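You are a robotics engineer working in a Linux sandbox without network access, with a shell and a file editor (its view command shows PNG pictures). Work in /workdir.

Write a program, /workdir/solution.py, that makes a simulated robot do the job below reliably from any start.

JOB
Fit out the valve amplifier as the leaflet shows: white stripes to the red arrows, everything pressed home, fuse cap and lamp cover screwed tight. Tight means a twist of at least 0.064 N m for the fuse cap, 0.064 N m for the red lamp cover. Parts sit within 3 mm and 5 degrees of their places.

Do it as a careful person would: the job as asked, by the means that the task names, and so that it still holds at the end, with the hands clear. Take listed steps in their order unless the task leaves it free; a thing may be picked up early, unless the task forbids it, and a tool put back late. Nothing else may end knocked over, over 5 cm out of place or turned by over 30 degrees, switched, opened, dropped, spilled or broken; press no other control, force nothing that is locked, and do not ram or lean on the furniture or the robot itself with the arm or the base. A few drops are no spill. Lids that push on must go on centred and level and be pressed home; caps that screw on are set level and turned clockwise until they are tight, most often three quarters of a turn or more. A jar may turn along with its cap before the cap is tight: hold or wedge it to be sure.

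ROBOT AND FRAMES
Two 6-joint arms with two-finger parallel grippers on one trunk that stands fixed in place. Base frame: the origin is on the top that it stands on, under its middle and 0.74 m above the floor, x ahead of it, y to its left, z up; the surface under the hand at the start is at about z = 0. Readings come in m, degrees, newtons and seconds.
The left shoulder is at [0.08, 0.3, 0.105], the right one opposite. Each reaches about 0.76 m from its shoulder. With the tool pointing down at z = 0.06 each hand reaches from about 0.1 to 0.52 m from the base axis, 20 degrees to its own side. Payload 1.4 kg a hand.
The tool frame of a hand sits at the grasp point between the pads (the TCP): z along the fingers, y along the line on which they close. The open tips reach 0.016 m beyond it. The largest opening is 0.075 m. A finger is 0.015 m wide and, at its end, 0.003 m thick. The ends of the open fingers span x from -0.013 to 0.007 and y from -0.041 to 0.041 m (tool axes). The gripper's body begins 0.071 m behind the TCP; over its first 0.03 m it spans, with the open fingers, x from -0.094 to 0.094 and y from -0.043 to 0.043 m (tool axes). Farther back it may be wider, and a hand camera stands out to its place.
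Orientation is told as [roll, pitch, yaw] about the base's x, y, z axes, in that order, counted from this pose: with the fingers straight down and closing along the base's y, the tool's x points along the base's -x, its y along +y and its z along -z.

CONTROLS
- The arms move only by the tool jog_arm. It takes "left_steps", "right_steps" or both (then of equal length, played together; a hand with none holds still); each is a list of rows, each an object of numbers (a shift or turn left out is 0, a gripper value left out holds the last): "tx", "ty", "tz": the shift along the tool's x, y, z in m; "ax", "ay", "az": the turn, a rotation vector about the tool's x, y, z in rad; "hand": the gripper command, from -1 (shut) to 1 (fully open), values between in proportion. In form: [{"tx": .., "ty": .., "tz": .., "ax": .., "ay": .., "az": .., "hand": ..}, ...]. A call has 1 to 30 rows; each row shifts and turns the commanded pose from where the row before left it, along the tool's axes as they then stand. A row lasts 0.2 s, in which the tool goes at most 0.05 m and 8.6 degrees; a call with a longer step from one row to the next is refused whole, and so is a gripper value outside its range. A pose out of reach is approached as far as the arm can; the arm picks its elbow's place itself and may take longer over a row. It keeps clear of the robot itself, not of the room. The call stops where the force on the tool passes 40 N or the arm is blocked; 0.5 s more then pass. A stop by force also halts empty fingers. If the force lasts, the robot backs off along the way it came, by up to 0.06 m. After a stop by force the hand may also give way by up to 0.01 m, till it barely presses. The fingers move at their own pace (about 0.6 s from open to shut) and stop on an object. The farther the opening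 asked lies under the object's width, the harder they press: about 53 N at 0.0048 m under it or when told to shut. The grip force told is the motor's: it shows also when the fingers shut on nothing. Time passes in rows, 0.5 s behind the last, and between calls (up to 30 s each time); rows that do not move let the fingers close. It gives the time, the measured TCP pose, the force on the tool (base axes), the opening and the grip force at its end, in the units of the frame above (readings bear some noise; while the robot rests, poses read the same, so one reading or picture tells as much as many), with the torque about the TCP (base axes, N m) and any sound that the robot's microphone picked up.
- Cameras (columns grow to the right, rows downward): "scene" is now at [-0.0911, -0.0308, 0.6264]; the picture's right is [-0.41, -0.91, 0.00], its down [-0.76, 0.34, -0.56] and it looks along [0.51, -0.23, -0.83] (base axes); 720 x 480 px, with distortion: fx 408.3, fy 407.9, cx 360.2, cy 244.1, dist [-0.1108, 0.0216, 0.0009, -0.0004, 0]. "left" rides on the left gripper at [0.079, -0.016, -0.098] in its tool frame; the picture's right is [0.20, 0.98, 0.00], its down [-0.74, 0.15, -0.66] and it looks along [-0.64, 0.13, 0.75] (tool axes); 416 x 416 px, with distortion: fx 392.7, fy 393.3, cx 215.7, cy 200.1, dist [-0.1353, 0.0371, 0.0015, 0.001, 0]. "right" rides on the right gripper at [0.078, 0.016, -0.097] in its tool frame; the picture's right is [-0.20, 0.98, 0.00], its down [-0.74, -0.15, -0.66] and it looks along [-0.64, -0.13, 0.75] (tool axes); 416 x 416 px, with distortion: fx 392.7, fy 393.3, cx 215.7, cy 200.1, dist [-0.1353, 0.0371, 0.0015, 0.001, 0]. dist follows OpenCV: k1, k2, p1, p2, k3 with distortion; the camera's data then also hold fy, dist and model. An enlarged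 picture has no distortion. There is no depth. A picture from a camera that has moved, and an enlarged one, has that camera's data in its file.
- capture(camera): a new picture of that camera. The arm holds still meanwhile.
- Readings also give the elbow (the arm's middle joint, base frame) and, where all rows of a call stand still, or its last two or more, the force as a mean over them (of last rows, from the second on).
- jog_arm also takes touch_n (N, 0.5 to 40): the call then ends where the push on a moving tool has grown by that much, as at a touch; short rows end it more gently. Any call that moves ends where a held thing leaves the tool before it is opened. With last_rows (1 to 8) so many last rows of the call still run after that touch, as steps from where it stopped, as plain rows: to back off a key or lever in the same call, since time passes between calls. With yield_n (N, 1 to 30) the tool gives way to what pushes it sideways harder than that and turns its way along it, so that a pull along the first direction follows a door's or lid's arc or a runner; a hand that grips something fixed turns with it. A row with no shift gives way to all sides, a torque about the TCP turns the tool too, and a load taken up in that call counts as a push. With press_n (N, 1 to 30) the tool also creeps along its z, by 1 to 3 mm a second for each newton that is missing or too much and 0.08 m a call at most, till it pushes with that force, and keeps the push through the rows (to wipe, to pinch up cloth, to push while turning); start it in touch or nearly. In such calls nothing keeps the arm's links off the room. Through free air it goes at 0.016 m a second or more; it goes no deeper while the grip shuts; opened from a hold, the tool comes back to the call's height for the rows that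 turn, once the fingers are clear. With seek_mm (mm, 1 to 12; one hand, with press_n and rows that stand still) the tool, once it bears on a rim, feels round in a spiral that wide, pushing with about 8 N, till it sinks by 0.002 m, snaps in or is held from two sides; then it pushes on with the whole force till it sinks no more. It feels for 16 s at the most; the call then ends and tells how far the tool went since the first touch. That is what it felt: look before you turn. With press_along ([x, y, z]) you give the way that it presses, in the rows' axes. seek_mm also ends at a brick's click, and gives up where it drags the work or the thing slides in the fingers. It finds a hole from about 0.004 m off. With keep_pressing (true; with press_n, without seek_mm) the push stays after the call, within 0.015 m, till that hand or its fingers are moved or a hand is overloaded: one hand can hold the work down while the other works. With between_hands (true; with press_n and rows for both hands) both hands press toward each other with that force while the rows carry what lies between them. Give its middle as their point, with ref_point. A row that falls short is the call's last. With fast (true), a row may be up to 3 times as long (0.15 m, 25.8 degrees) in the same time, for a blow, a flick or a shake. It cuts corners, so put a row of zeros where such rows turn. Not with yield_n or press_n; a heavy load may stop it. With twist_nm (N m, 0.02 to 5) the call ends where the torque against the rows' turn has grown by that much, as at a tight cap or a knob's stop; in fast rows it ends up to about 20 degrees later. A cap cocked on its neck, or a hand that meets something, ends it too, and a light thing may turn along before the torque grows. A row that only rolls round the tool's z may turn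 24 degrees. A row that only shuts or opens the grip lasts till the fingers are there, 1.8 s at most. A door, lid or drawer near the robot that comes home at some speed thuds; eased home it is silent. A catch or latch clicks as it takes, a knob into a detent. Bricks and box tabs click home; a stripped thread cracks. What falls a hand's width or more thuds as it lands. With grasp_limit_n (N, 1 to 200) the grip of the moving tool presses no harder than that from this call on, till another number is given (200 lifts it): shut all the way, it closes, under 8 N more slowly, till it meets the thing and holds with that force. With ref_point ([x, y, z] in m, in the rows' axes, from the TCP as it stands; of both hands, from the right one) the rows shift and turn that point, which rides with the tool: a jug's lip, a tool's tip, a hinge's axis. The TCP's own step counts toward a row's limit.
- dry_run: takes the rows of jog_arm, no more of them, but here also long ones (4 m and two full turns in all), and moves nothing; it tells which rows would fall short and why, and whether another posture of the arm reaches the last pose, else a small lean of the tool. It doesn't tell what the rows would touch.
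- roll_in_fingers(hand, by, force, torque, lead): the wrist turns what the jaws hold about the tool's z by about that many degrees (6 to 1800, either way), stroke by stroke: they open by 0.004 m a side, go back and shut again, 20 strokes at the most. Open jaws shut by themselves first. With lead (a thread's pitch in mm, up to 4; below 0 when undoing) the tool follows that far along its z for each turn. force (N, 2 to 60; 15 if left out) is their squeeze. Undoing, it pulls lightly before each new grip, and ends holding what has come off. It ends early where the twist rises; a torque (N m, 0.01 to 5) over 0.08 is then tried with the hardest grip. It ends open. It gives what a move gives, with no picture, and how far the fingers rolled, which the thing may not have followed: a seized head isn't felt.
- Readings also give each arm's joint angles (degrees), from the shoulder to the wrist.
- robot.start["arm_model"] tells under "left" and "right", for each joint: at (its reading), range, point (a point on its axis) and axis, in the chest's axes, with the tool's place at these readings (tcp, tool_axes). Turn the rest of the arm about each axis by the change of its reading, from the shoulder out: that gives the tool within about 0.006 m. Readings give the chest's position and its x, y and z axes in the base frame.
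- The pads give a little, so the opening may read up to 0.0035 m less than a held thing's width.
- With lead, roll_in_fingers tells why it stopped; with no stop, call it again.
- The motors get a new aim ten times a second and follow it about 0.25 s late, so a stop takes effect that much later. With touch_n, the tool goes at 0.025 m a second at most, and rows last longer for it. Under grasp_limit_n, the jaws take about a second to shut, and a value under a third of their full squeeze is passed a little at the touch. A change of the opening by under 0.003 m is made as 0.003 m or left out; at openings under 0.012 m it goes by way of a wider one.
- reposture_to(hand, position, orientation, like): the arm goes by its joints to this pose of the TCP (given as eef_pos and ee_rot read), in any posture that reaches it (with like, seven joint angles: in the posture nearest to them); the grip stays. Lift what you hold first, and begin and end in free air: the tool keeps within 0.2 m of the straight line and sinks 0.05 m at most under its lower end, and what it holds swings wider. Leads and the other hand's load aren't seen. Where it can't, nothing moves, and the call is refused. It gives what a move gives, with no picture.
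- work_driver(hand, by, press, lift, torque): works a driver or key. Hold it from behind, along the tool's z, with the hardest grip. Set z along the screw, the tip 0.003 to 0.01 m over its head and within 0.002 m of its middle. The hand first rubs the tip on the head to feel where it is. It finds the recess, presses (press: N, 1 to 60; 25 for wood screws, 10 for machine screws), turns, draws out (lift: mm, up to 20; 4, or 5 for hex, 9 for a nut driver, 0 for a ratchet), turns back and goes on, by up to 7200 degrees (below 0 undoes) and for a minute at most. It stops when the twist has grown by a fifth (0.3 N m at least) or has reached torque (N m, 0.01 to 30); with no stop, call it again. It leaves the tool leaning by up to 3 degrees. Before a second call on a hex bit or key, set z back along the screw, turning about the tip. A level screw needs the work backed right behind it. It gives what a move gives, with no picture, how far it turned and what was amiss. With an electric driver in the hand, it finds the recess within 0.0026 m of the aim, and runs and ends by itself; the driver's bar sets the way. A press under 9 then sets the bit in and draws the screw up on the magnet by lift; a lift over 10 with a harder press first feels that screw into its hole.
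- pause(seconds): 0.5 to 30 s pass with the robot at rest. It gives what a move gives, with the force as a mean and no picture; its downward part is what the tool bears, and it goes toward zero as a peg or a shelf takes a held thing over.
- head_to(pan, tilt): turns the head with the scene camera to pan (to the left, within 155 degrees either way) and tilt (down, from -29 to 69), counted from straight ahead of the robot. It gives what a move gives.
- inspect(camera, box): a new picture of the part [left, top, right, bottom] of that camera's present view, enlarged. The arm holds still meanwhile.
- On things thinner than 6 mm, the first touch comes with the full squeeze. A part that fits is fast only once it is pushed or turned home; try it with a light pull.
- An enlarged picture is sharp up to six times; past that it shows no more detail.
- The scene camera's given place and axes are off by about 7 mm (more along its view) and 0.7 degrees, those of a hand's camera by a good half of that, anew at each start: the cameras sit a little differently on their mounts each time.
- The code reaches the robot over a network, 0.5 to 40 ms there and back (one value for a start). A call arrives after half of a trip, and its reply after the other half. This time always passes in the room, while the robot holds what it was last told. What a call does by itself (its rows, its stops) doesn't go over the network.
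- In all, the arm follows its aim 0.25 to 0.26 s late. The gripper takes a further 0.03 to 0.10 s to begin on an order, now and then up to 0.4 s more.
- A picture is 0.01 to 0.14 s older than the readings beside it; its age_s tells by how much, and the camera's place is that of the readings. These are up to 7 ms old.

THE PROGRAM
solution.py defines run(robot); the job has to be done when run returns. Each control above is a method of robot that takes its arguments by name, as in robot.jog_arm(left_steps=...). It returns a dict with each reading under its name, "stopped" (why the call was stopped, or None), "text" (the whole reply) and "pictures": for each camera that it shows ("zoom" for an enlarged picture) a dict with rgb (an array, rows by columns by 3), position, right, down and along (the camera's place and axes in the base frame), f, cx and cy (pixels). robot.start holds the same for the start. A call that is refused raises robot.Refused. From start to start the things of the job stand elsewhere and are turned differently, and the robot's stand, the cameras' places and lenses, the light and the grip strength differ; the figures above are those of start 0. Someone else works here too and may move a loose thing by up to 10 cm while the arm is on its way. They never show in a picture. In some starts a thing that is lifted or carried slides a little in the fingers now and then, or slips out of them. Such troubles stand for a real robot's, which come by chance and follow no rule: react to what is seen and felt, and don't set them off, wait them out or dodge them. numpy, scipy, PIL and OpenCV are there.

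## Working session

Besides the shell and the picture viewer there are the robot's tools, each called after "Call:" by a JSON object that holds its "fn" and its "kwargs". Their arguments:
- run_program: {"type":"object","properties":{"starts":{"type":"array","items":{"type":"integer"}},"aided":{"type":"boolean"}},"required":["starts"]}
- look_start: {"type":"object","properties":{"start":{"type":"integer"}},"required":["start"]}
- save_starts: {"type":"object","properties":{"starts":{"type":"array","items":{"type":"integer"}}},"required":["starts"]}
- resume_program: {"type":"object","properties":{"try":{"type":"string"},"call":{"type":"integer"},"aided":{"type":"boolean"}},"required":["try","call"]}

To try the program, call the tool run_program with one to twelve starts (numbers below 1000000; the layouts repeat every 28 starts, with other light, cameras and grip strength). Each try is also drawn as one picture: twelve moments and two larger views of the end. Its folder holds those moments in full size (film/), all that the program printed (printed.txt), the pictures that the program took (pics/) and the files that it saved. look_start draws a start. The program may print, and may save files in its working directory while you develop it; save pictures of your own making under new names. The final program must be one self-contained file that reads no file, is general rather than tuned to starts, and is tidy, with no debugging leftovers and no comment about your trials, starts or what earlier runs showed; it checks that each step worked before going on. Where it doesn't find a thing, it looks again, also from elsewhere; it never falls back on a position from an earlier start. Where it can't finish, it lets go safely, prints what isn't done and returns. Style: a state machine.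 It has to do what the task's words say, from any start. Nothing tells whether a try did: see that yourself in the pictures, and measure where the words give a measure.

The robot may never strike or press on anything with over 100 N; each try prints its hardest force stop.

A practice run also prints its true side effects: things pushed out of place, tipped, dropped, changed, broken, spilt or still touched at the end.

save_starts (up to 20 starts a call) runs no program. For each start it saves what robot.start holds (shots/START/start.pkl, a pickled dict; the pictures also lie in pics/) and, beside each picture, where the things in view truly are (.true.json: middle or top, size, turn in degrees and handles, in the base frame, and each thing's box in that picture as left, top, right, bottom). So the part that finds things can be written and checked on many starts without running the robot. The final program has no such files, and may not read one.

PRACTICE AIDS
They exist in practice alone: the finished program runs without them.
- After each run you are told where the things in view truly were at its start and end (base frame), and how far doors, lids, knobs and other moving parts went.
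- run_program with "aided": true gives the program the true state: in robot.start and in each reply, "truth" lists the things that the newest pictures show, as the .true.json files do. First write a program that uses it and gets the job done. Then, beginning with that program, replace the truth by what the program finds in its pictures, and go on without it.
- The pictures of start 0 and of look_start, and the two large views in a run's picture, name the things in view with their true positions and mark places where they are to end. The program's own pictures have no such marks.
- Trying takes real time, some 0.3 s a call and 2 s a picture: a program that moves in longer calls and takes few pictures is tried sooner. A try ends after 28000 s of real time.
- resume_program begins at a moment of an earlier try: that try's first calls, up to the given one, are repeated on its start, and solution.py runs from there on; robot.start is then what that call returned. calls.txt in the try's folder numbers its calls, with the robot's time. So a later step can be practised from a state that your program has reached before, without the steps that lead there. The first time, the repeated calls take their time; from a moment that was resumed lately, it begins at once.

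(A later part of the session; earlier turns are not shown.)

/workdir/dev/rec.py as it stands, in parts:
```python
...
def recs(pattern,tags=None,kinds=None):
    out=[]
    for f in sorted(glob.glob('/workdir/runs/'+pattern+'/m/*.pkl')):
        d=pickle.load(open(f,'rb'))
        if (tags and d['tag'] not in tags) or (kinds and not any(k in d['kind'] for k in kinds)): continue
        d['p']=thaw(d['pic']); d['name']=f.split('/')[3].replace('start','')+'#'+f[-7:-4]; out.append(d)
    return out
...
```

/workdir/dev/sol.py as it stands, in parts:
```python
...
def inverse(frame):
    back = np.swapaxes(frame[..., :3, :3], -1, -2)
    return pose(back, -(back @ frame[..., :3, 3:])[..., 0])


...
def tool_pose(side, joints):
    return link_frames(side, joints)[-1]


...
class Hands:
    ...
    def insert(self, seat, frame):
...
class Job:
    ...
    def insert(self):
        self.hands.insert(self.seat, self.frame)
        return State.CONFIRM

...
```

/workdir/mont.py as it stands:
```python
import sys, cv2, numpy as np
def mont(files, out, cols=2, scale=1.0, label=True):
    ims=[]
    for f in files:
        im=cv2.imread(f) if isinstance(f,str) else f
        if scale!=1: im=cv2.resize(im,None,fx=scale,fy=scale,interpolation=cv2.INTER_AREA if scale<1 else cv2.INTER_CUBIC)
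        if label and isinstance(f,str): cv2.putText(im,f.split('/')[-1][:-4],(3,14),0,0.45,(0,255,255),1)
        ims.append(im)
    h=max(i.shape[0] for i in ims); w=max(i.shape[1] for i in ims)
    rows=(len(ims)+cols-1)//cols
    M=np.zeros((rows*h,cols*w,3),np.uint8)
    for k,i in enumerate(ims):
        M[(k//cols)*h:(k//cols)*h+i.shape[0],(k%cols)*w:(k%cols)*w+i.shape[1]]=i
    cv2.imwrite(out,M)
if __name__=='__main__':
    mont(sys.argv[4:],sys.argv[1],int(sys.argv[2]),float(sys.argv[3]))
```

```bash
cd /workdir; tail -qn1 runs/034_start*/log.txt; awk '$1>=1520 && $1<=1625' runs/034_start1/log.txt | grep -v "hover miss" | cut -c1-170; echo; echo START4; grep -n "===\|TROUBLE" runs/034_start4/log.txt | cut -c1-150 | grep -A30 "white fuse"
```

```text
2315 END real 3650 cpu 341
2404 END real 3606 cpu 340
 247 END real 280 cpu 65
1929 END real 2758 cpu 249
2303 END real 3653 cpu 278
1522 set_down cpu 0.3 
1522 choose cpu 1.1 === red lamp cover at [-41.4 289.3  34.5] stands 1 may_seat 1 cost 0.4 right
1525    check #182 q 0.88 moved [ 6.8 -1.   2.2] stripe 0 or 1 err [-0.3  2.1  1.7] tyaw 142/79 ttilt 0
1525    level 2.2 -> [-0.1 -0.1 -0.2]
1525 approach cpu 0.2 
1529    take w 16.4 miss [-1.2 -1.1  4.4] F [1.2 1.5 0.8] g 52.5
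1530    inhand #183 q 0.68 reg 0 stripe 1 d [0.6 0.5 0.8] [-1.7 -0.5  0. ] foot [-38.5 292.3  54.7] err [-0.5  1.4  2.2] tyaw 141/79 ttilt 1
1530 grasp cpu 0.2 
1534 carry cpu 0.6 -> SEAT [ -63.7 -148.    66. ] toolz [ 26.    4.6 -96.5]
1534    inhand #184 q 0.72 reg 0 stripe 1 d [0.  0.1 0. ] [-0.7 -0.1  0. ] foot [ -57.8 -147.4  103.5] err [-1.6  1.6 -1. ] tyaw -176/122 ttilt 1
1534    holder [ -65.4 -146.4   55.5] d [-1.8  1.5  0. ]
1535    inhand #185 q 0.82 reg 0 stripe 1 d [ 0.2 -0.4  0. ] [-0.4  0.1 -0. ] foot [ -62.2 -147.8  101.2] err [-0.8  1.2 -0.3] tyaw -177/121 ttilt 2
1535    holder [ -65.3 -147.1   55.5] d [ 0.2 -0.6  0. ]
1551    stir 3.1 from [ -66.3 -148.1   68.9] F [ 0.8 -1.5  6.4]
1558    push 8.0 foot [ -65.1 -147.    65.9] F [-1.8 -0.5  6.1]
1558    lower -> True foot [ -65.1 -147.    65.9] aim [ -65.3 -147.1   66. ]
1561 insert cpu 0.6 
1561    CONFIRM #186 red lamp cover q 0.67 d [-1.9 -0.6  1.3] tilt 0.4 err [-1.8  0.9 -0.5] tyaw 176/121 ttilt 0 
1561 confirm cpu 0.2 
1561 choose cpu 0.0 
1564    CONFIRM #187 red lamp cover q 0.66 d [-1.  -0.6 -0. ] tilt 0.7 err [-1.8  0.9 -0.5] tyaw 176/121 ttilt 0 
1569    twist 0.09 w 16.1 z 96.0 F [-1.9  0.6  1.1]
1571    twist 0.08 w 16.1 z 95.9 F [-5.4  0.   0.1]
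1577    twist 0.07 w 15.1 z 97.7 F [ 2.4 -1.   4.2]
1578    twist 0.07 w 14.8 z 97.3 F [-0.2 -0.1  3.3]
1585    twist 0.11 w 15.6 z 96.3 F [ 1.1 -2.3  3.3]
1586    twist 0.15 w 15.6 z 96.1 F [ 1.2 -2.   3.4]
1593    twist 0.09 w 15.6 z 97.3 F [ 1.8 -2.3  3.6]
1594    twist 0.07 w 15.6 z 97.1 F [-3.9  1.4  0.4]
1600    twist 0.09 w 14.8 z 97.5 F [-3.2  2.  -0.5]
1602    twist 0.06 w 14.8 z 97.3 F [-3.   1.6 -0.2]
1608    twist 0.06 w 15.3 z 97.3 F [ 3.4 -3.9  3.4]
1610    twist 0.05 w 15.3 z 96.9 F [-0.2 -0.8  0.7]
1615    ! jog_arm stopped in row 1 (right hand): the held thing left the tool; the commanded pose is now the measured one
1615 TROUBLE in screw : no red lamp cover is between the fingers
1615    GIVE UP red lamp cover [ -65.3 -147.1   78.5]
1617 recover cpu 0.0 
1619 search cpu 0.4 [('red lamp cover', 1)] unseen 176
1622 search cpu 0.3 [('red lamp cover', 1)] unseen 160

START4
580:1251 choose cpu 0.3 === white fuse at [ -75.3 -259.    23.1] stands 1 may_seat 1 cost 0.7 right
597:1277 choose cpu 0.6 === pilot bulb at [130.8 -76.6  12.2] stands 1 may_seat 1 cost 1.3 right
614:1305 choose cpu 3.3 === fuse cap at [-221.4 -310.7    8.7] stands 1 may_seat 1 cost 9.7 right
625:1330 choose cpu 1.5 === fuse cap at [-242.4    5.7    9. ] stands 1 may_seat 1 cost 0.5 right
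662:1433 choose cpu 4.1 === red lamp cover at [  -4.  -222.6   13.3] stands 0 may_seat 1 cost 9.4 right
669:1455 TROUBLE in grasp : the fingers did not close on the red lamp cover
672:1457 choose cpu 3.9 === red lamp cover at [  -3.5 -232.2   13.2] stands 0 may_seat 1 cost 9.8 right
675:1464 TROUBLE in approach : no red lamp cover shows where it was expected
678:1464 choose cpu 1.3 === red lamp cover at [ -10.4 -221.    14.3] stands 0 may_seat 1 cost 4.4 right
746:1680 TROUBLE in insert : the red lamp cover does not go in
751:1689 choose cpu 1.3 === red lamp cover at [-242.4    5.7    9.8] stands 0 may_seat 1 cost 2.9 right
762:1714 choose cpu 1.4 === red lamp cover at [-66. -45.  68.] stands 1 may_seat 1 cost 0.6 right
812:1885 TROUBLE in screw : the red lamp cover does not get tight
847:2025 TROUBLE in screw : the red lamp cover does not get tight
877:2126 choose cpu 5.2 === cream knob at [ 138.8 -206.6    7.3] stands 1 may_seat 1 cost 0.7 right
897:2166 choose cpu 4.2 === cream knob at [  23.2 -432.4    8.5] stands 1 may_seat 1 cost 0.8 right
917:2201 choose cpu 2.6 === cream knob at [-165.2 -438.9    8.5] stands 1 may_seat 1 cost 1.0 right
939:2239 choose cpu 1.2 === cream knob at [-207.8 -138.1    8.3] stands 1 may_seat 1 cost 1.5 right
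```

```bash
cd /workdir/runs/034_start1; ls; ls pics | head -5; ls pics | wc -l; head -c 1500 calls.txt; echo; grep -n " 183[0-9]\.\| 184[0-9]\." calls.txt | cut -c1-700 | head -20
```

```text
calls.txt
film
film.png
log.txt
m
pics
printed.txt
solution.py
000_left.json
000_left.png
000_right.json
000_right.png
000_scene.json
1054
1 2.8 s jog_arm
2 5.5 s jog_arm
3 6.7 s head_to
4 6.7 s capture
5 6.7 s inspect
6 9.4 s jog_arm
7 9.4 s capture
8 11.3 s jog_arm
9 11.3 s capture
10 16.2 s jog_arm
11 16.2 s capture
12 18.8 s jog_arm
13 18.8 s capture
14 20.8 s jog_arm
15 20.8 s capture
16 24.1 s jog_arm
17 24.1 s capture
18 26.7 s jog_arm
19 26.7 s capture
20 28.8 s jog_arm
21 28.8 s capture
22 30.6 s jog_arm
23 30.6 s capture
24 36.8 s jog_arm
25 36.8 s capture
26 38.5 s jog_arm
27 38.5 s capture
28 41.4 s jog_arm
29 41.4 s capture
30 42.8 s head_to
31 42.8 s capture
32 42.8 s inspect
33 42.8 s inspect
34 42.9 s inspect
35 44.1 s head_to
36 44.1 s capture
37 44.2 s inspect
38 44.3 s inspect
39 44.5 s inspect
40 46.4 s head_to
41 46.4 s capture
42 46.4 s inspect
43 46.5 s inspect
44 46.5 s inspect
45 48.0 s head_to
46 48.0 s capture
47 48.1 s inspect
48 48.1 s inspect
49 48.2 s inspect
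50 49.5 s head_to
51 49.5 s capture
52 49.5 s inspect
53 49.7 s inspect
54 49.9 s inspect
55 74.5 s jog_arm
56 74.5 s capture
57 76.6 s jog_arm
58 76.6 s capture
59 79.2 s jog_arm
60 79.2 s capture
61 82.8 s jog_arm
62 82.8 s capture
63 87.9 s jog_arm
64 87.9 s capture
65 90.8 s jog_arm
66 90.8 s capture
67 93.9 s jog_arm
68 96.7 s jog_arm
69 96.7 s capture
70 100.0 s jog_arm
71 100.0 s capture
72 103.3 s jog_arm
73 106.0 s jog_arm
74 106.0 s capture
75 109.6 s jog_arm
76 112.1 s jog_arm
77 112.2 s capture
78 115.5 s jog_arm
79 118.4 s jog_arm
80 118.4 s capture
81 122.0 s jog_arm
82 125.0 s jog_arm
83 125.0 s capture
84 128.7
1330:1330 1830.3 s jog_arm
1331:1331 1831.4 s jog_arm
1332:1332 1832.1 s jog_arm
1333:1333 1838.2 s jog_arm
1334:1334 1839.6 s jog_arm
1335:1335 1845.7 s jog_arm
1336:1336 1847.0 s jog_arm
1337:1337 1847.9 s jog_arm
1338:1338 1847.9 s capture
1339:1339 1848.0 s inspect
1340:1340 1849.6 s jog_arm
```

```bash
cd /workdir; rm -f /tmp/a.png; python mont.py /tmp/a.png 3 0.6 runs/034_start1/m/{199,200,203,204,207,208}.jpg; python - <<'EOF'
import sys; sys.path.insert(0,'/workdir/dev')
from rec import *
for d in recs('034_start1',None,['fuse cap']):
    s=d['pic']['camera']; j=d['joints'][s]; print(d['name'],d['tag'],s,(j/DEG).round(),'grip',(inverse(tool_pose(s,j))@d['frame'])[:3,3]*1000,'w %.1f'%(d['width'][s]*1000))
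EOF
```

```text
034_1#169 check right [-27.  45.  55.  45.  98. -98.] grip [-63.7   2.2 133.9] w 74.9
034_1#170 check right [-29.  57.  47.  27.  89.  -1.] grip [32.9 -0.1 56.1] w 27.0
034_1#171 check right [-44.  56.  44.  47.  48.  74.] grip [-69.9 -25.1 120.8] w 74.6
034_1#172 check right [-27.  62.  36.  36. 100.  20.] grip [34.3 -5.4 57.3] w 30.2
034_1#188 check right [-43.  55.  42.  47.  51. 100.] grip [-77.5 -35.7 137.2] w 74.9
034_1#189 check right [-36.  63.  35.  47.  74. 109.] grip [-28.  -24.8  68.2] w 36.9
034_1#190 check right [-35.  25.  84.  27.  69.  75.] grip [-101.2  -33.3  192.2] w 74.9
034_1#191 check right [-28.  51.  58.  19.  92.   0.] grip [22.3  0.7 67.5] w 30.2
034_1#192 check right [-34.  59.  45.  31.  63. -49.] grip [30.4 11.1 60.3] w 33.0
034_1#193 check right [-33.  46.  40.  64.  72.  57.] grip [-99.1 -35.6 190.3] w 74.6
034_1#194 check right [-29.  52.  58.  14.  95.  23.] grip [ 46.8 -17.3  56.2] w 33.3
034_1#195 check right [-55.  27.  84.  26.  32.  96.] grip [-149.1  -50.5  242.5] w 74.9
034_1#196 check right [-32.  56.  48.  28.  79. -11.] grip [21.9  4.2 67.9] w 27.3
034_1#197 hand right [-31.  55.  51.  23.  79. -11.] grip [19.4  0.2 21.1] w 18.2
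034_1#198 hand right [ 79.  15. 117.   3. 117.  22.] grip [19.3  0.5 20.6] w 18.2
034_1#199 check right [71. 42. 60. 75. 98. 70.] grip [-4.   3.6 57.7] w 30.2
034_1#200 hand right [69. 44. 59. 76. 98. 69.] grip [ 2.1  0.2 19.4] w 19.0
034_1#201 hand right [-10.  -8. 109.  71.  86. -42.] grip [ 2.1 -0.2 19.5] w 19.0
034_1#202 hand right [-10.  -8. 109.  71.  86. -42.] grip [ 1.7 -0.  19.4] w 19.0
034_1#203 hand right [-10.  -8. 109.  71.  86. -42.] grip [ 1.4  0.2 19.7] w 19.0
034_1#204 hand right [ -8.  -7. 109.  72.  87. -41.] grip [ 1.7 -0.3 19.4] w 19.0
034_1#205 hand right [ -9.  -6. 109.  72.  86. -41.] grip [ 1.6  0.1 19.5] w 19.0
034_1#206 hand right [ -9.  -6. 109.  72.  87. -41.] grip [ 2.  -0.1 19.6] w 19.0
034_1#207 hand right [ -9.  -6. 109.  72.  86. -41.] grip [ 1.7 -0.  19.5] w 19.0
034_1#208 confirm right [ -8.  -7. 106.  75.  88. -40.] grip [ 7.7 -2.6 65.3] w 29.9
034_1#209 confirm right [-17.  -9. 107.  79.  76. -85.] grip [ 6.2  2.9 66.8] w 29.9
```

View /tmp/a.png

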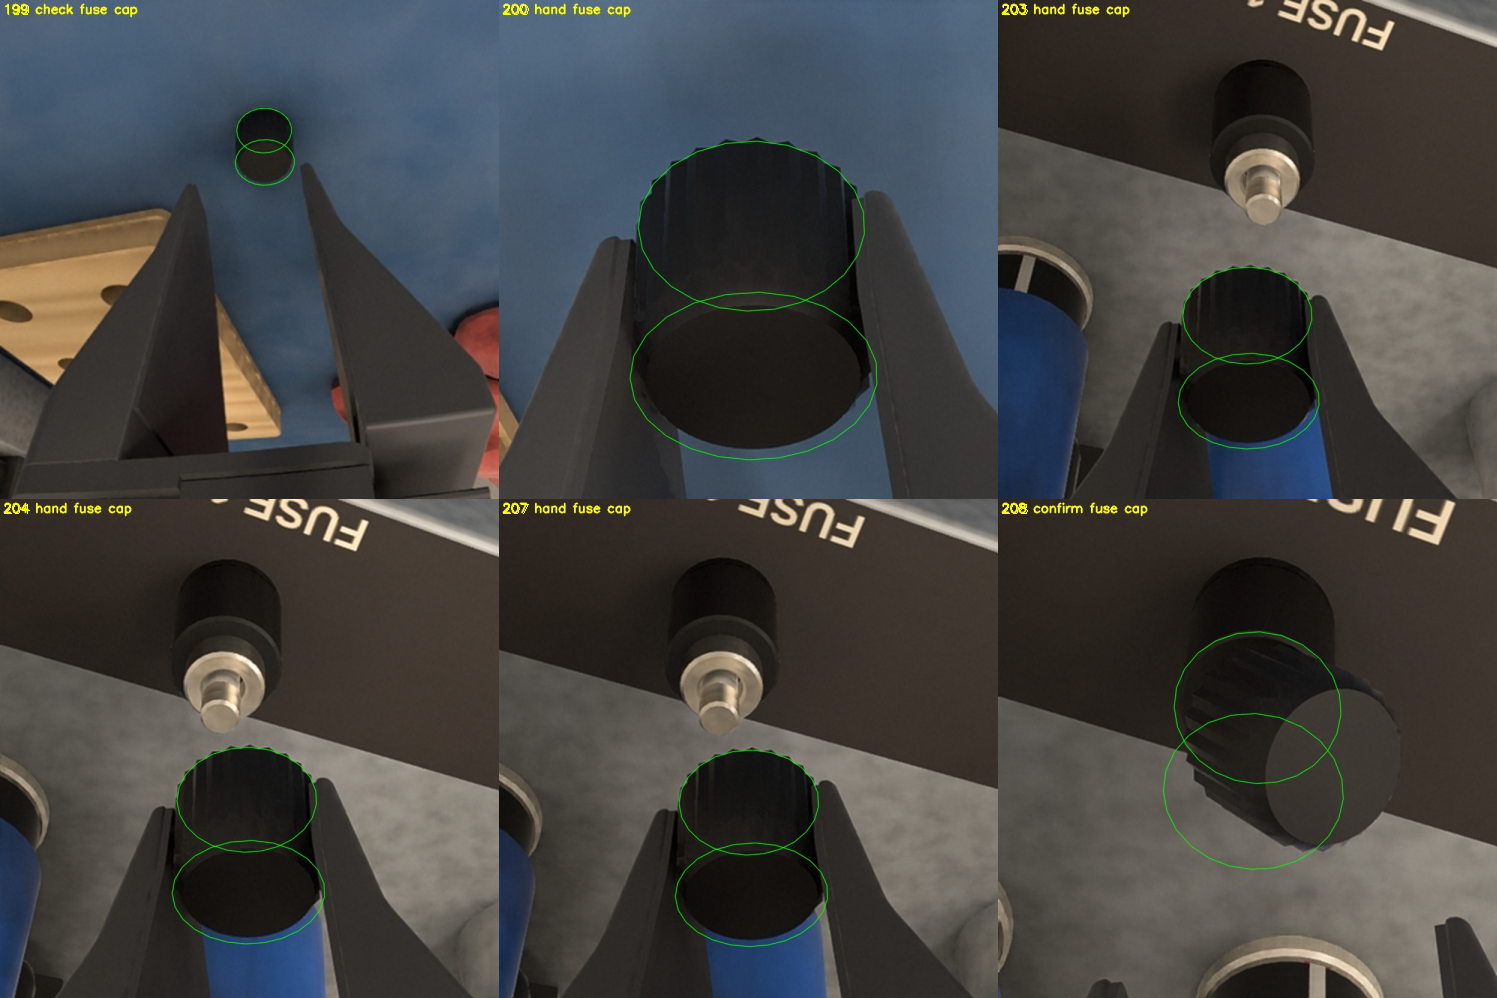

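```bash
cd /workdir; awk '$1>=1440 && $1<=1470' runs/034_start1/log.txt | cut -c1-170; echo START0;  grep -n "===\|TROUBLE\|!" runs/034_start0/log.txt | grep -v "heard" | cut -c1-170 | grep -A60 "white fuse" | head -50
```

```text
1440 insert cpu 0.4 
1440    CONFIRM #168 pilot bulb q 0.84 d [-0.2 -0.3  0.6] tilt 2.0 err [-1.1 -0.1 -0. ] tyaw -72/-89 ttilt 0 
1440 confirm cpu 0.2 
1440 choose cpu 1.4 === fuse cap at [ 286.2 -358.9    7.1] stands 1 may_seat 1 cost 3.3 right
1445    check #169 q 0.70 moved [ 0.5 -1.8 -1.1] stripe 0 or 1 err [-2.  -1.8 -3. ] tyaw -30/-180 ttilt 0
1448    check #170 q 0.74 moved [ 2.2  0.8 -0.3] stripe 0 or 1 err [ 0.3 -1.  -3.3] tyaw -30/180 ttilt 0
1448    level -3.3 -> [ 0.5 -0.3  1.2]
1448 approach cpu 2.4 
1453 TROUBLE in grasp : the fingers did not close on the fuse cap
1455 recover cpu 0.0 
1455 search cpu 0.0 [] unseen 161
1455 choose cpu 2.1 === fuse cap at [ 289.2 -360.3    6.9] stands 1 may_seat 1 cost 10.0 right
1460    check #171 q 0.72 moved [-4.5  1.7 -1. ] stripe 0 or 1 err [-1.8 -0.4 -3.1] tyaw -30/-180 ttilt 0
1464    check #172 q 0.75 moved [ 1.4 -2.1 -0.2] stripe 0 or 1 err [-0.3 -2.5 -3.3] tyaw -30/180 ttilt 0
1464    level -3.3 -> [ 0.4 -0.2  1.2]
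1464 approach cpu 2.2 
1468 TROUBLE in grasp : the fingers did not close on the fuse cap
1470 recover cpu 0.0 
1470 search cpu 0.0 [] unseen 161
1470 choose cpu 2.4 === red lamp cover at [ -17.1 -264.5   15. ] stands 0 may_seat 1 cost 9.9 right
START0
733:1583 choose cpu 0.3 === white fuse at [ -55.8 -253.3   23.7] stands 1 may_seat 1 cost 0.8 right
738:1593 TROUBLE in grasp : the fingers did not close on the white fuse
741:1595 choose cpu 0.3 === white fuse at [ -56.4 -253.4   23.8] stands 1 may_seat 1 cost 0.8 right
768:1644 choose cpu 0.6 === pilot bulb at [-159.8  -81.6   12.6] stands 1 may_seat 1 cost 0.5 right
796:1694 choose cpu 2.1 === fuse cap at [ 272.  -382.5    7.4] stands 1 may_seat 1 cost 9.3 right
803:1711 TROUBLE in grasp : the fingers did not close on the fuse cap
806:1714 choose cpu 1.9 === fuse cap at [ 272.2 -380.8    9.3] stands 1 may_seat 1 cost 9.5 right
813:1731 TROUBLE in grasp : the fingers did not close on the fuse cap
816:1733 choose cpu 1.0 === red lamp cover at [-212.  -121.9   11.1] stands 0 may_seat 1 cost 5.2 right
830:1762 choose cpu 1.3 === red lamp cover at [-171.2 -372.2    9.8] stands 0 may_seat 1 cost 2.7 right
833:1764 TROUBLE in approach : no red lamp cover shows where it was expected
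837:1766 choose cpu 1.2 === red lamp cover at [-189.5 -375.     9.9] stands 0 may_seat 1 cost 2.7 right
843:1777 TROUBLE in grasp : the red lamp cover has slipped out of the fingers
848:1780 choose cpu 2.4 === fuse cap at [ 269.5 -379.3    9.9] stands 1 may_seat 1 cost 9.5 right
853:1797 TROUBLE in grasp : the fingers did not close on the fuse cap
856:1799 choose cpu 2.1 === fuse cap at [ 267.7 -382.1    9.3] stands 1 may_seat 1 cost 9.7 right
861:1811 TROUBLE in grasp : the fingers did not close on the fuse cap
864:1813 choose cpu 1.1 === red lamp cover at [-169.1 -381.1   10.2] stands 0 may_seat 1 cost 2.9 right
870:1827 TROUBLE in grasp : the red lamp cover has slipped out of the fingers
884:1863 choose cpu 1.3 === red lamp cover at [-163.5 -389.4    9.8] stands 0 may_seat 1 cost 3.4 right
895:1890 choose cpu 1.3 === red lamp cover at [-47.2 281.1  34.5] stands 1 may_seat 1 cost 0.5 right
932:1999    ! jog_arm stopped in row 3 (right hand): the held thing left the tool; the commanded pose is now the measured one
934:2002 choose cpu 1.3 === fuse cap at [ 278.9 -389.1    9.4] stands 1 may_seat 1 cost 9.0 right
945:2026 choose cpu 1.5 === fuse cap at [-173.9  152.8    9. ] stands 1 may_seat 1 cost 0.5 right
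980:2123    ! jog_arm stopped in row 5 (right hand): the held thing left the tool; the commanded pose is now the measured one
982:2126 choose cpu 4.5 === cream knob at [-152.7 -285.9    8.8] stands 1 may_seat 1 cost 0.5 right
1007:2171 choose cpu 3.8 === cream knob at [-240.3 -189.3    9.3] stands 1 may_seat 1 cost 0.6 right
1032:2218 choose cpu 2.2 === cream knob at [  48.8 -286.8   15.2] stands 1 may_seat 1 cost 0.8 right
1057:2262 choose cpu 1.1 === cream knob at [  94.6 -414.8    8.6] stands 1 may_seat 1 cost 1.0 right
1072:2294    ! jog_arm right hand out of reach, approached as far as the arm can: row 3 (row 3: the arm would meet the robot's body; short by 0.005 m and 1.0 degrees)
1075:2296    ! jog_arm right hand out of reach, approached as far as the arm can: row 3 (row 3: the arm would meet the robot's body; short by 0.018 m and 4.0 degrees)
```

```bash
cd /workdir; awk '$1>=1430 && $1<=2130' runs/034_start4/log.txt | grep -v "hover miss\|holder" | cut -c1-170 | awk '/twist/{printf "%s/%s/%s ", $3,$5,$7; next} {print}'
```

```text
1430    ! jog_arm stopped in row 4 (right hand): the held thing left the tool; the commanded pose is now the measured one
1433 screw cpu 1.2 
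1433 choose cpu 4.1 === red lamp cover at [  -4.  -222.6   13.3] stands 0 may_seat 1 cost 9.4 right
1439    check #162 q 0.54 moved [1.8 1.8 2.3] stripe 0 or 1 
1444    check #163 q 0.80 moved [ 2.  -4.8 -3.2] stripe 0 or 1 
1444    level -4.2 -> [0.2 0.1 0.3]
1448    check #164 q 0.59 moved [-1.2 -6.6  1.6] stripe 0 or 1 
1448    level -5.0 -> [0.4 0.2 0.5]
1448 approach cpu 6.5 
1455 TROUBLE in grasp : the fingers did not close on the red lamp cover
1457 recover cpu 0.0 
1457 search cpu 0.0 [] unseen 131
1457 choose cpu 3.9 === red lamp cover at [  -3.5 -232.2   13.2] stands 0 may_seat 1 cost 9.8 right
1464    check #165 q 0.34 moved [0. 0. 0.] stripe 0 or 1 
1464    GIVE UP red lamp cover [  -3.5 -232.2   13.2]
1464 TROUBLE in approach : no red lamp cover shows where it was expected
1464 recover cpu 0.0 
1464 search cpu 0.0 [] unseen 166
1464 choose cpu 1.3 === red lamp cover at [ -10.4 -221.    14.3] stands 0 may_seat 1 cost 4.4 right
1468    check #166 q 0.86 moved [-0.3  0.   0.7] stripe 0 or 1 
1473    check #167 q 0.59 moved [ 2.2  3.2 -1.4] stripe 0 or 1 
1473    level -0.0 -> [0. 0. 0.]
1478    check #168 q 0.85 moved [-1.  -5.2 -3.5] stripe 0 or 1 
1478    level -5.5 -> [0.5 0.2 0.6]
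1478 approach cpu 3.9 
1484    take w 16.6 miss [0.2 0.  1.5] F [ 0.8 -0.4  1.6] g 58.3
1486    inhand #169 q 0.58 reg 0 stripe 1 d [-0.5 -0.3 -0.1] [-0.1 -0.   0. ] foot [ -12.6 -212.4   42.4] 
1486 grasp cpu 0.2 
1491 carry cpu 1.0 -> SEAT [ -63.7 -148.    66. ] toolz [ 57.7 -35.6 -73.5]
1491    inhand #170 q 0.60 reg 9 stripe 1 d [-0.3 -0.2  0. ] [-0.1 -0.   0. ] foot [ -94.3 -130.9  103.3] 
1492    inhand #171 q 0.59 reg 9 stripe 1 d [-1.4  0.8 -0.1] [0.4 0.1 0. ] foot [ -66.3 -149.8  101.8] 
1508    stir 3.1 from [ -62.1 -150.5   76.1] F [-11.3   3.4  13.8]
1516    push 8.0 foot [ -66.7 -149.2   72.3] F [-2.  -0.9  6.2]
1516    stir 3.1 from [ -66.7 -149.2   72.3] F [-2.  -0.9  6.2]
1523    push 8.0 foot [ -66.3 -149.5   72.5] F [-1.1  0.8  6.4]
1523    lower -> False foot [ -66.3 -149.5   72.5] aim [ -64.3 -148.7   66. ]
1524    inhand #172 q 0.71 reg 0 stripe 1 d [2.1 1.1 3. ] [0.1 0.  0. ] foot [ -64.9 -145.7   97.3] 
1532    stir 3.1 from [ -63.  -149.1   79.9] F [-3.5  0.3  5.5]
1540    push 8.0 foot [ -66.6 -146.9   75.7] F [0.2 1.4 5.5]
1547    stir 3.1 from [ -65.3 -149.3   75. ] F [-20.2   5.5  19. ]
1554    push 8.0 foot [ -66.2 -146.7   75.5] F [-0.3 -0.2  5.8]
1554    stir 3.1 from [ -66.2 -146.7   75.5] F [-0.3 -0.2  5.8]
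1562    push 8.0 foot [ -66.  -146.4   75.3] F [-2.4  1.2  8.3]
1562    lower -> False foot [ -66.  -146.4   75.3] aim [ -64.3 -148.7   66. ]
1563    inhand #173 q 0.68 reg 0 stripe 1 d [ 0.  -0.4 -0. ] [1.2 0.2 0. ] foot [ -65.2 -147.9   95.2] 
1571    stir 3.1 from [ -62.5 -149.5   80. ] F [-4.6  1.4  9.6]
1579    push 8.0 foot [ -66.4 -146.7   75.5] F [ 0.5 -1.3  6.7]
1586    stir 3.1 from [ -64.7 -149.    74.6] F [-21.    5.3  20. ]
1593    push 8.0 foot [ -65.9 -146.6   75.4] F [-1.7  0.2  8. ]
1593    stir 3.1 from [ -65.9 -146.6   75.4] F [-1.7  0.2  8. ]
1601    push 8.0 foot [ -66.2 -147.2   75.5] F [0.4 0.6 7.7]
1601    lower -> False foot [ -66.2 -147.2   75.5] aim [ -64.3 -148.7   66. ]
1602    inhand #174 q 0.68 reg 0 stripe 1 d [-0.4  0.5  0. ] [0.9 0.2 0. ] foot [ -66.4 -148.5   93.9] 
1610    stir 3.1 from [ -62.8 -147.5   80. ] F [-4.5 -0.4  7.7]
1617    push 8.0 foot [ -66.8 -146.6   75.1] F [-1.5 -1.8  7.3]
1625    stir 3.1 from [ -65.4 -149.3   75.2] F [-20.4   4.8  18.1]
1632    push 8.0 foot [ -66.2 -146.7   75.5] F [-2.4  1.   6.9]
1632    stir 3.1 from [ -66.2 -146.7   75.5] F [-2.4  1.   6.9]
1640    push 8.0 foot [ -66.3 -146.6   75.4] F [-1.8  0.5  3.7]
1640    lower -> False foot [ -66.3 -146.6   75.4] aim [ -64.3 -148.7   66. ]
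1641    inhand #175 q 0.70 reg 0 stripe 1 d [-0.1 -0.2 -0. ] [0.3 0.1 0. ] foot [ -65.4 -147.5   96.1] 
1649    stir 3.1 from [ -62.5 -148.4   79.9] F [-3.2 -0.1  7.5]
1656    push 8.0 foot [ -66.6 -146.9   75.5] F [ 0.5 -0.4  6.8]
1664    stir 3.1 from [ -65.2 -149.3   74.9] F [-19.5   4.   19.2]
1671    push 8.0 foot [ -66.6 -147.    75.4] F [-0.2  0.1  5.8]
1671    stir 3.1 from [ -66.6 -147.    75.4] F [-0.2  0.1  5.8]
1678    push 8.0 foot [ -66.3 -146.9   75.3] F [-0.9 -1.5  6.9]
1678    lower -> False foot [ -66.3 -146.9   75.3] aim [ -64.3 -148.7   66. ]
1680    inhand #176 q 0.73 reg 0 stripe 1 d [0.2 0.1 0.1] [0.5 0.1 0. ] foot [ -65.8 -147.6   94.5] 
1680 TROUBLE in insert : the red lamp cover does not go in
1680 recover cpu 0.0 
1685 carry cpu 0.5 -> lay [-253.4   11.7   10.9] toolz [-65.4  37.4 -65.7]
1685    inhand #177 q 0.60 reg 0 stripe 1 d [-0.9 -0.4 -0.1] [-0. -0.  0.] foot [-254.3   10.7   31.9] 
1689 set_down cpu 0.3 
1689 choose cpu 1.3 === red lamp cover at [-242.4    5.7    9.8] stands 0 may_seat 1 cost 2.9 right
1694    check #178 q 0.91 moved [-8.3  8.   0.9] stripe 0 or 1 
1702    check #179 q 0.86 moved [-1.3 -3.4 -0.9] stripe 0 or 1 
1702    level -0.0 -> [-0.  0.  0.]
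1702 approach cpu 1.2 
1705    take w 15.8 miss [ 2.2 -1.6  0.3] F [-0.7 -0.6  1.1] g 58.4
1706    inhand #180 q 0.91 reg 0 stripe 1 d [ 0.6  1.1 -0.7] [ 0.8 -2.1 -0. ] foot [-254.7    8.1   42.3] 
1706 grasp cpu 0.2 
1710 carry cpu 0.2 -> stand [-66.  -45.   55.5] toolz [ 85.7  -4.3 -51.4]
1710    inhand #181 q 0.89 reg 0 stripe 1 d [-0.3  0.1 -0.4] [-0.1  0.2 -0. ] foot [-68.3 -45.8  75.8] 
1714 set_down cpu 0.4 
1714 choose cpu 1.4 === red lamp cover at [-66. -45.  68.] stands 1 may_seat 1 cost 0.6 right
1719    check #182 q 0.79 moved [0.8 0.5 0. ] stripe 0 or 1 
1719    level 0.0 -> [ 0.  0. -0.]
1719 approach cpu 0.4 
1723    take w 16.6 miss [1.5 0.6 2.4] F [ 0.1 -1.6 -0.6] g 58.0
1724    inhand #183 q 0.73 reg 13 stripe 1 d [ 0.2 -0.2  0.1] [-0.  -0.6  0. ] foot [-70.7 -53.1  85.2] 
1724 grasp cpu 0.3 
1727 carry cpu 0.2 -> SEAT [ -63.7 -148.    66. ] toolz [ 24.9  -1.1 -96.8]
1727    inhand #184 q 0.77 reg 0 stripe 1 d [ 0.2  0.2 -0.2] [ 0.3 -0.8 -0. ] foot [ -64.9 -147.    99.9] 
1743    stir 3.1 from [ -63.5 -150.4   68.3] F [ 0.8 -0.4  6.7]
1751    push 8.0 foot [ -64.3 -149.2   65.4] F [ 0.3 -1.2  6.2]
1751    lower -> True foot [ -64.3 -149.2   65.4] aim [ -63.8 -149.7   66. ]
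1754 insert cpu 0.5 
1754    CONFIRM #185 red lamp cover q 0.67 d [-0.9  0.7  1.6] tilt 2.4  
1754 confirm cpu 0.2 
1754 choose cpu 0.0 
1758    CONFIRM #186 red lamp cover q 0.66 d [-1.2  1.7  1. ] tilt 2.4  
0.09/16.0/93.1 0.09/16.0/92.8 0.10/16.4/94.6 0.12/16.2/94.4 0.10/16.4/94.7 0.10/16.4/94.0 0.11/15.2/94.9 0.08/15.2/94.7 0.10/16.4/94.5 0.08/16.2/94.0 0.10/15.8/94.5 0.12/15.6/94.4 0.05/15.2/94.6 0.12/15.2/94.5 0.13/15.4/94.8 1819    ! jog_arm stopped in row 5 (right hand): the held thing left the tool; the commanded pose is now the measured one
0.12/15.2/95.0 1828    ! jog_arm stopped in row 5 (right hand): the held thing left the tool; the commanded pose is now the measured one
0.11/15.2/95.2 1837    ! jog_arm stopped in row 5 (right hand): the held thing left the tool; the commanded pose is now the measured one
0.07/14.4/95.2 1846    ! jog_arm stopped in row 4 (right hand): the held thing left the tool; the commanded pose is now the measured one
0.15/14.4/95.4 1854    ! jog_arm stopped in row 3 (right hand): the held thing left the tool; the commanded pose is now the measured one
0.01/15.0/95.4 1863    ! jog_arm stopped in row 5 (right hand): the held thing left the tool; the commanded pose is now the measured one
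0.06/14.4/95.0 1872    ! jog_arm stopped in row 3 (right hand): the held thing left the tool; the commanded pose is now the measured one
0.13/14.8/95.2 1881    ! jog_arm stopped in row 5 (right hand): the held thing left the tool; the commanded pose is now the measured one
1885 TROUBLE in screw : the red lamp cover does not get tight
1887 recover cpu 0.0 
1887 search cpu 0.0 [] unseen 148
1887 choose cpu 0.0 
1889    CONFIRM #187 red lamp cover q 0.77 d [-1.2  0.5 -0.8] tilt 3.1  
0.12/14.2/94.5 1896    ! jog_arm stopped in row 3 (right hand): the held thing left the tool; the commanded pose is now the measured one
0.21/13.2/94.8 1904    ! jog_arm stopped in row 3 (right hand): the held thing left the tool; the commanded pose is now the measured one
0.10/14.4/94.4 1914    ! jog_arm stopped in row 3 (right hand): the held thing left the tool; the commanded pose is now the measured one
0.06/14.2/95.1 1923    ! jog_arm stopped in row 3 (right hand): the held thing left the tool; the commanded pose is now the measured one
0.10/14.4/94.1 1932    ! jog_arm stopped in row 3 (right hand): the held thing left the tool; the commanded pose is now the measured one
1939    ! jog_arm stopped in row 5 (right hand): the held thing left the tool; the commanded pose is now the measured one
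0.07/0.0/93.0 0.19/13.6/94.5 1949    ! jog_arm stopped in row 3 (right hand): the held thing left the tool; the commanded pose is now the measured one
0.10/14.2/94.5 1958    ! jog_arm stopped in row 3 (right hand): the held thing left the tool; the commanded pose is now the measured one
0.10/14.4/94.4 1967    ! jog_arm stopped in row 3 (right hand): the held thing left the tool; the commanded pose is now the measured one
0.12/13.2/94.7 1976    ! jog_arm stopped in row 3 (right hand): the held thing left the tool; the commanded pose is now the measured one
1983    ! jog_arm stopped in row 5 (right hand): the held thing left the tool; the commanded pose is now the measured one
0.03/0.0/92.7 0.05/14.0/95.2 1994    ! jog_arm stopped in row 3 (right hand): the held thing left the tool; the commanded pose is now the measured one
0.11/13.2/94.2 2003    ! jog_arm stopped in row 3 (right hand): the held thing left the tool; the commanded pose is now the measured one
2011    ! jog_arm stopped in row 5 (right hand): the held thing left the tool; the commanded pose is now the measured one
0.00/0.0/92.4 0.11/14.2/95.3 2021    ! jog_arm stopped in row 3 (right hand): the held thing left the tool; the commanded pose is now the measured one
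2025 TROUBLE in screw : the red lamp cover does not get tight
2027 recover cpu 0.0 
2027 search cpu 0.0 [] unseen 148
2027 choose cpu 0.0 
2029    CONFIRM #188 red lamp cover q 0.81 d [-1.2  0.3 -0.6] tilt 3.3  
0.09/15.4/94.1 2035    ! jog_arm stopped in row 3 (right hand): the held thing left the tool; the commanded pose is now the measured one
0.21/15.2/95.4 2043    ! jog_arm stopped in row 3 (right hand): the held thing left the tool; the commanded pose is now the measured one
0.25/15.6/95.2 2051    ! jog_arm stopped in row 3 (right hand): the held thing left the tool; the commanded pose is now the measured one
0.25/15.6/95.1 2060    ! jog_arm stopped in row 3 (right hand): the held thing left the tool; the commanded pose is now the measured one
0.22/15.6/95.7 2068    ! jog_arm stopped in row 3 (right hand): the held thing left the tool; the commanded pose is now the measured one
0.23/15.6/95.4 2076    ! jog_arm stopped in row 3 (right hand): the held thing left the tool; the commanded pose is now the measured one
0.27/15.6/95.5 2084    ! jog_arm stopped in row 3 (right hand): the held thing left the tool; the commanded pose is now the measured one
0.30/15.6/95.6 2092    ! jog_arm stopped in row 3 (right hand): the held thing left the tool; the commanded pose is now the measured one
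0.20/15.6/95.3 2100    ! jog_arm stopped in row 3 (right hand): the held thing left the tool; the commanded pose is now the measured one
0.21/15.2/95.1 2108    ! jog_arm stopped in row 3 (right hand): the held thing left the tool; the commanded pose is now the measured one
0.04/15.2/95.1 2115    ! jog_arm stopped in row 3 (right hand): the held thing left the tool; the commanded pose is now the measured one
0.23/15.6/95.5 2123    ! jog_arm stopped in row 3 (right hand): the held thing left the tool; the commanded pose is now the measured one
2126 screw cpu 0.9 
2126 choose cpu 5.2 === cream knob at [ 138.8 -206.6    7.3] stands 1 may_seat 1 cost 0.7 right
```

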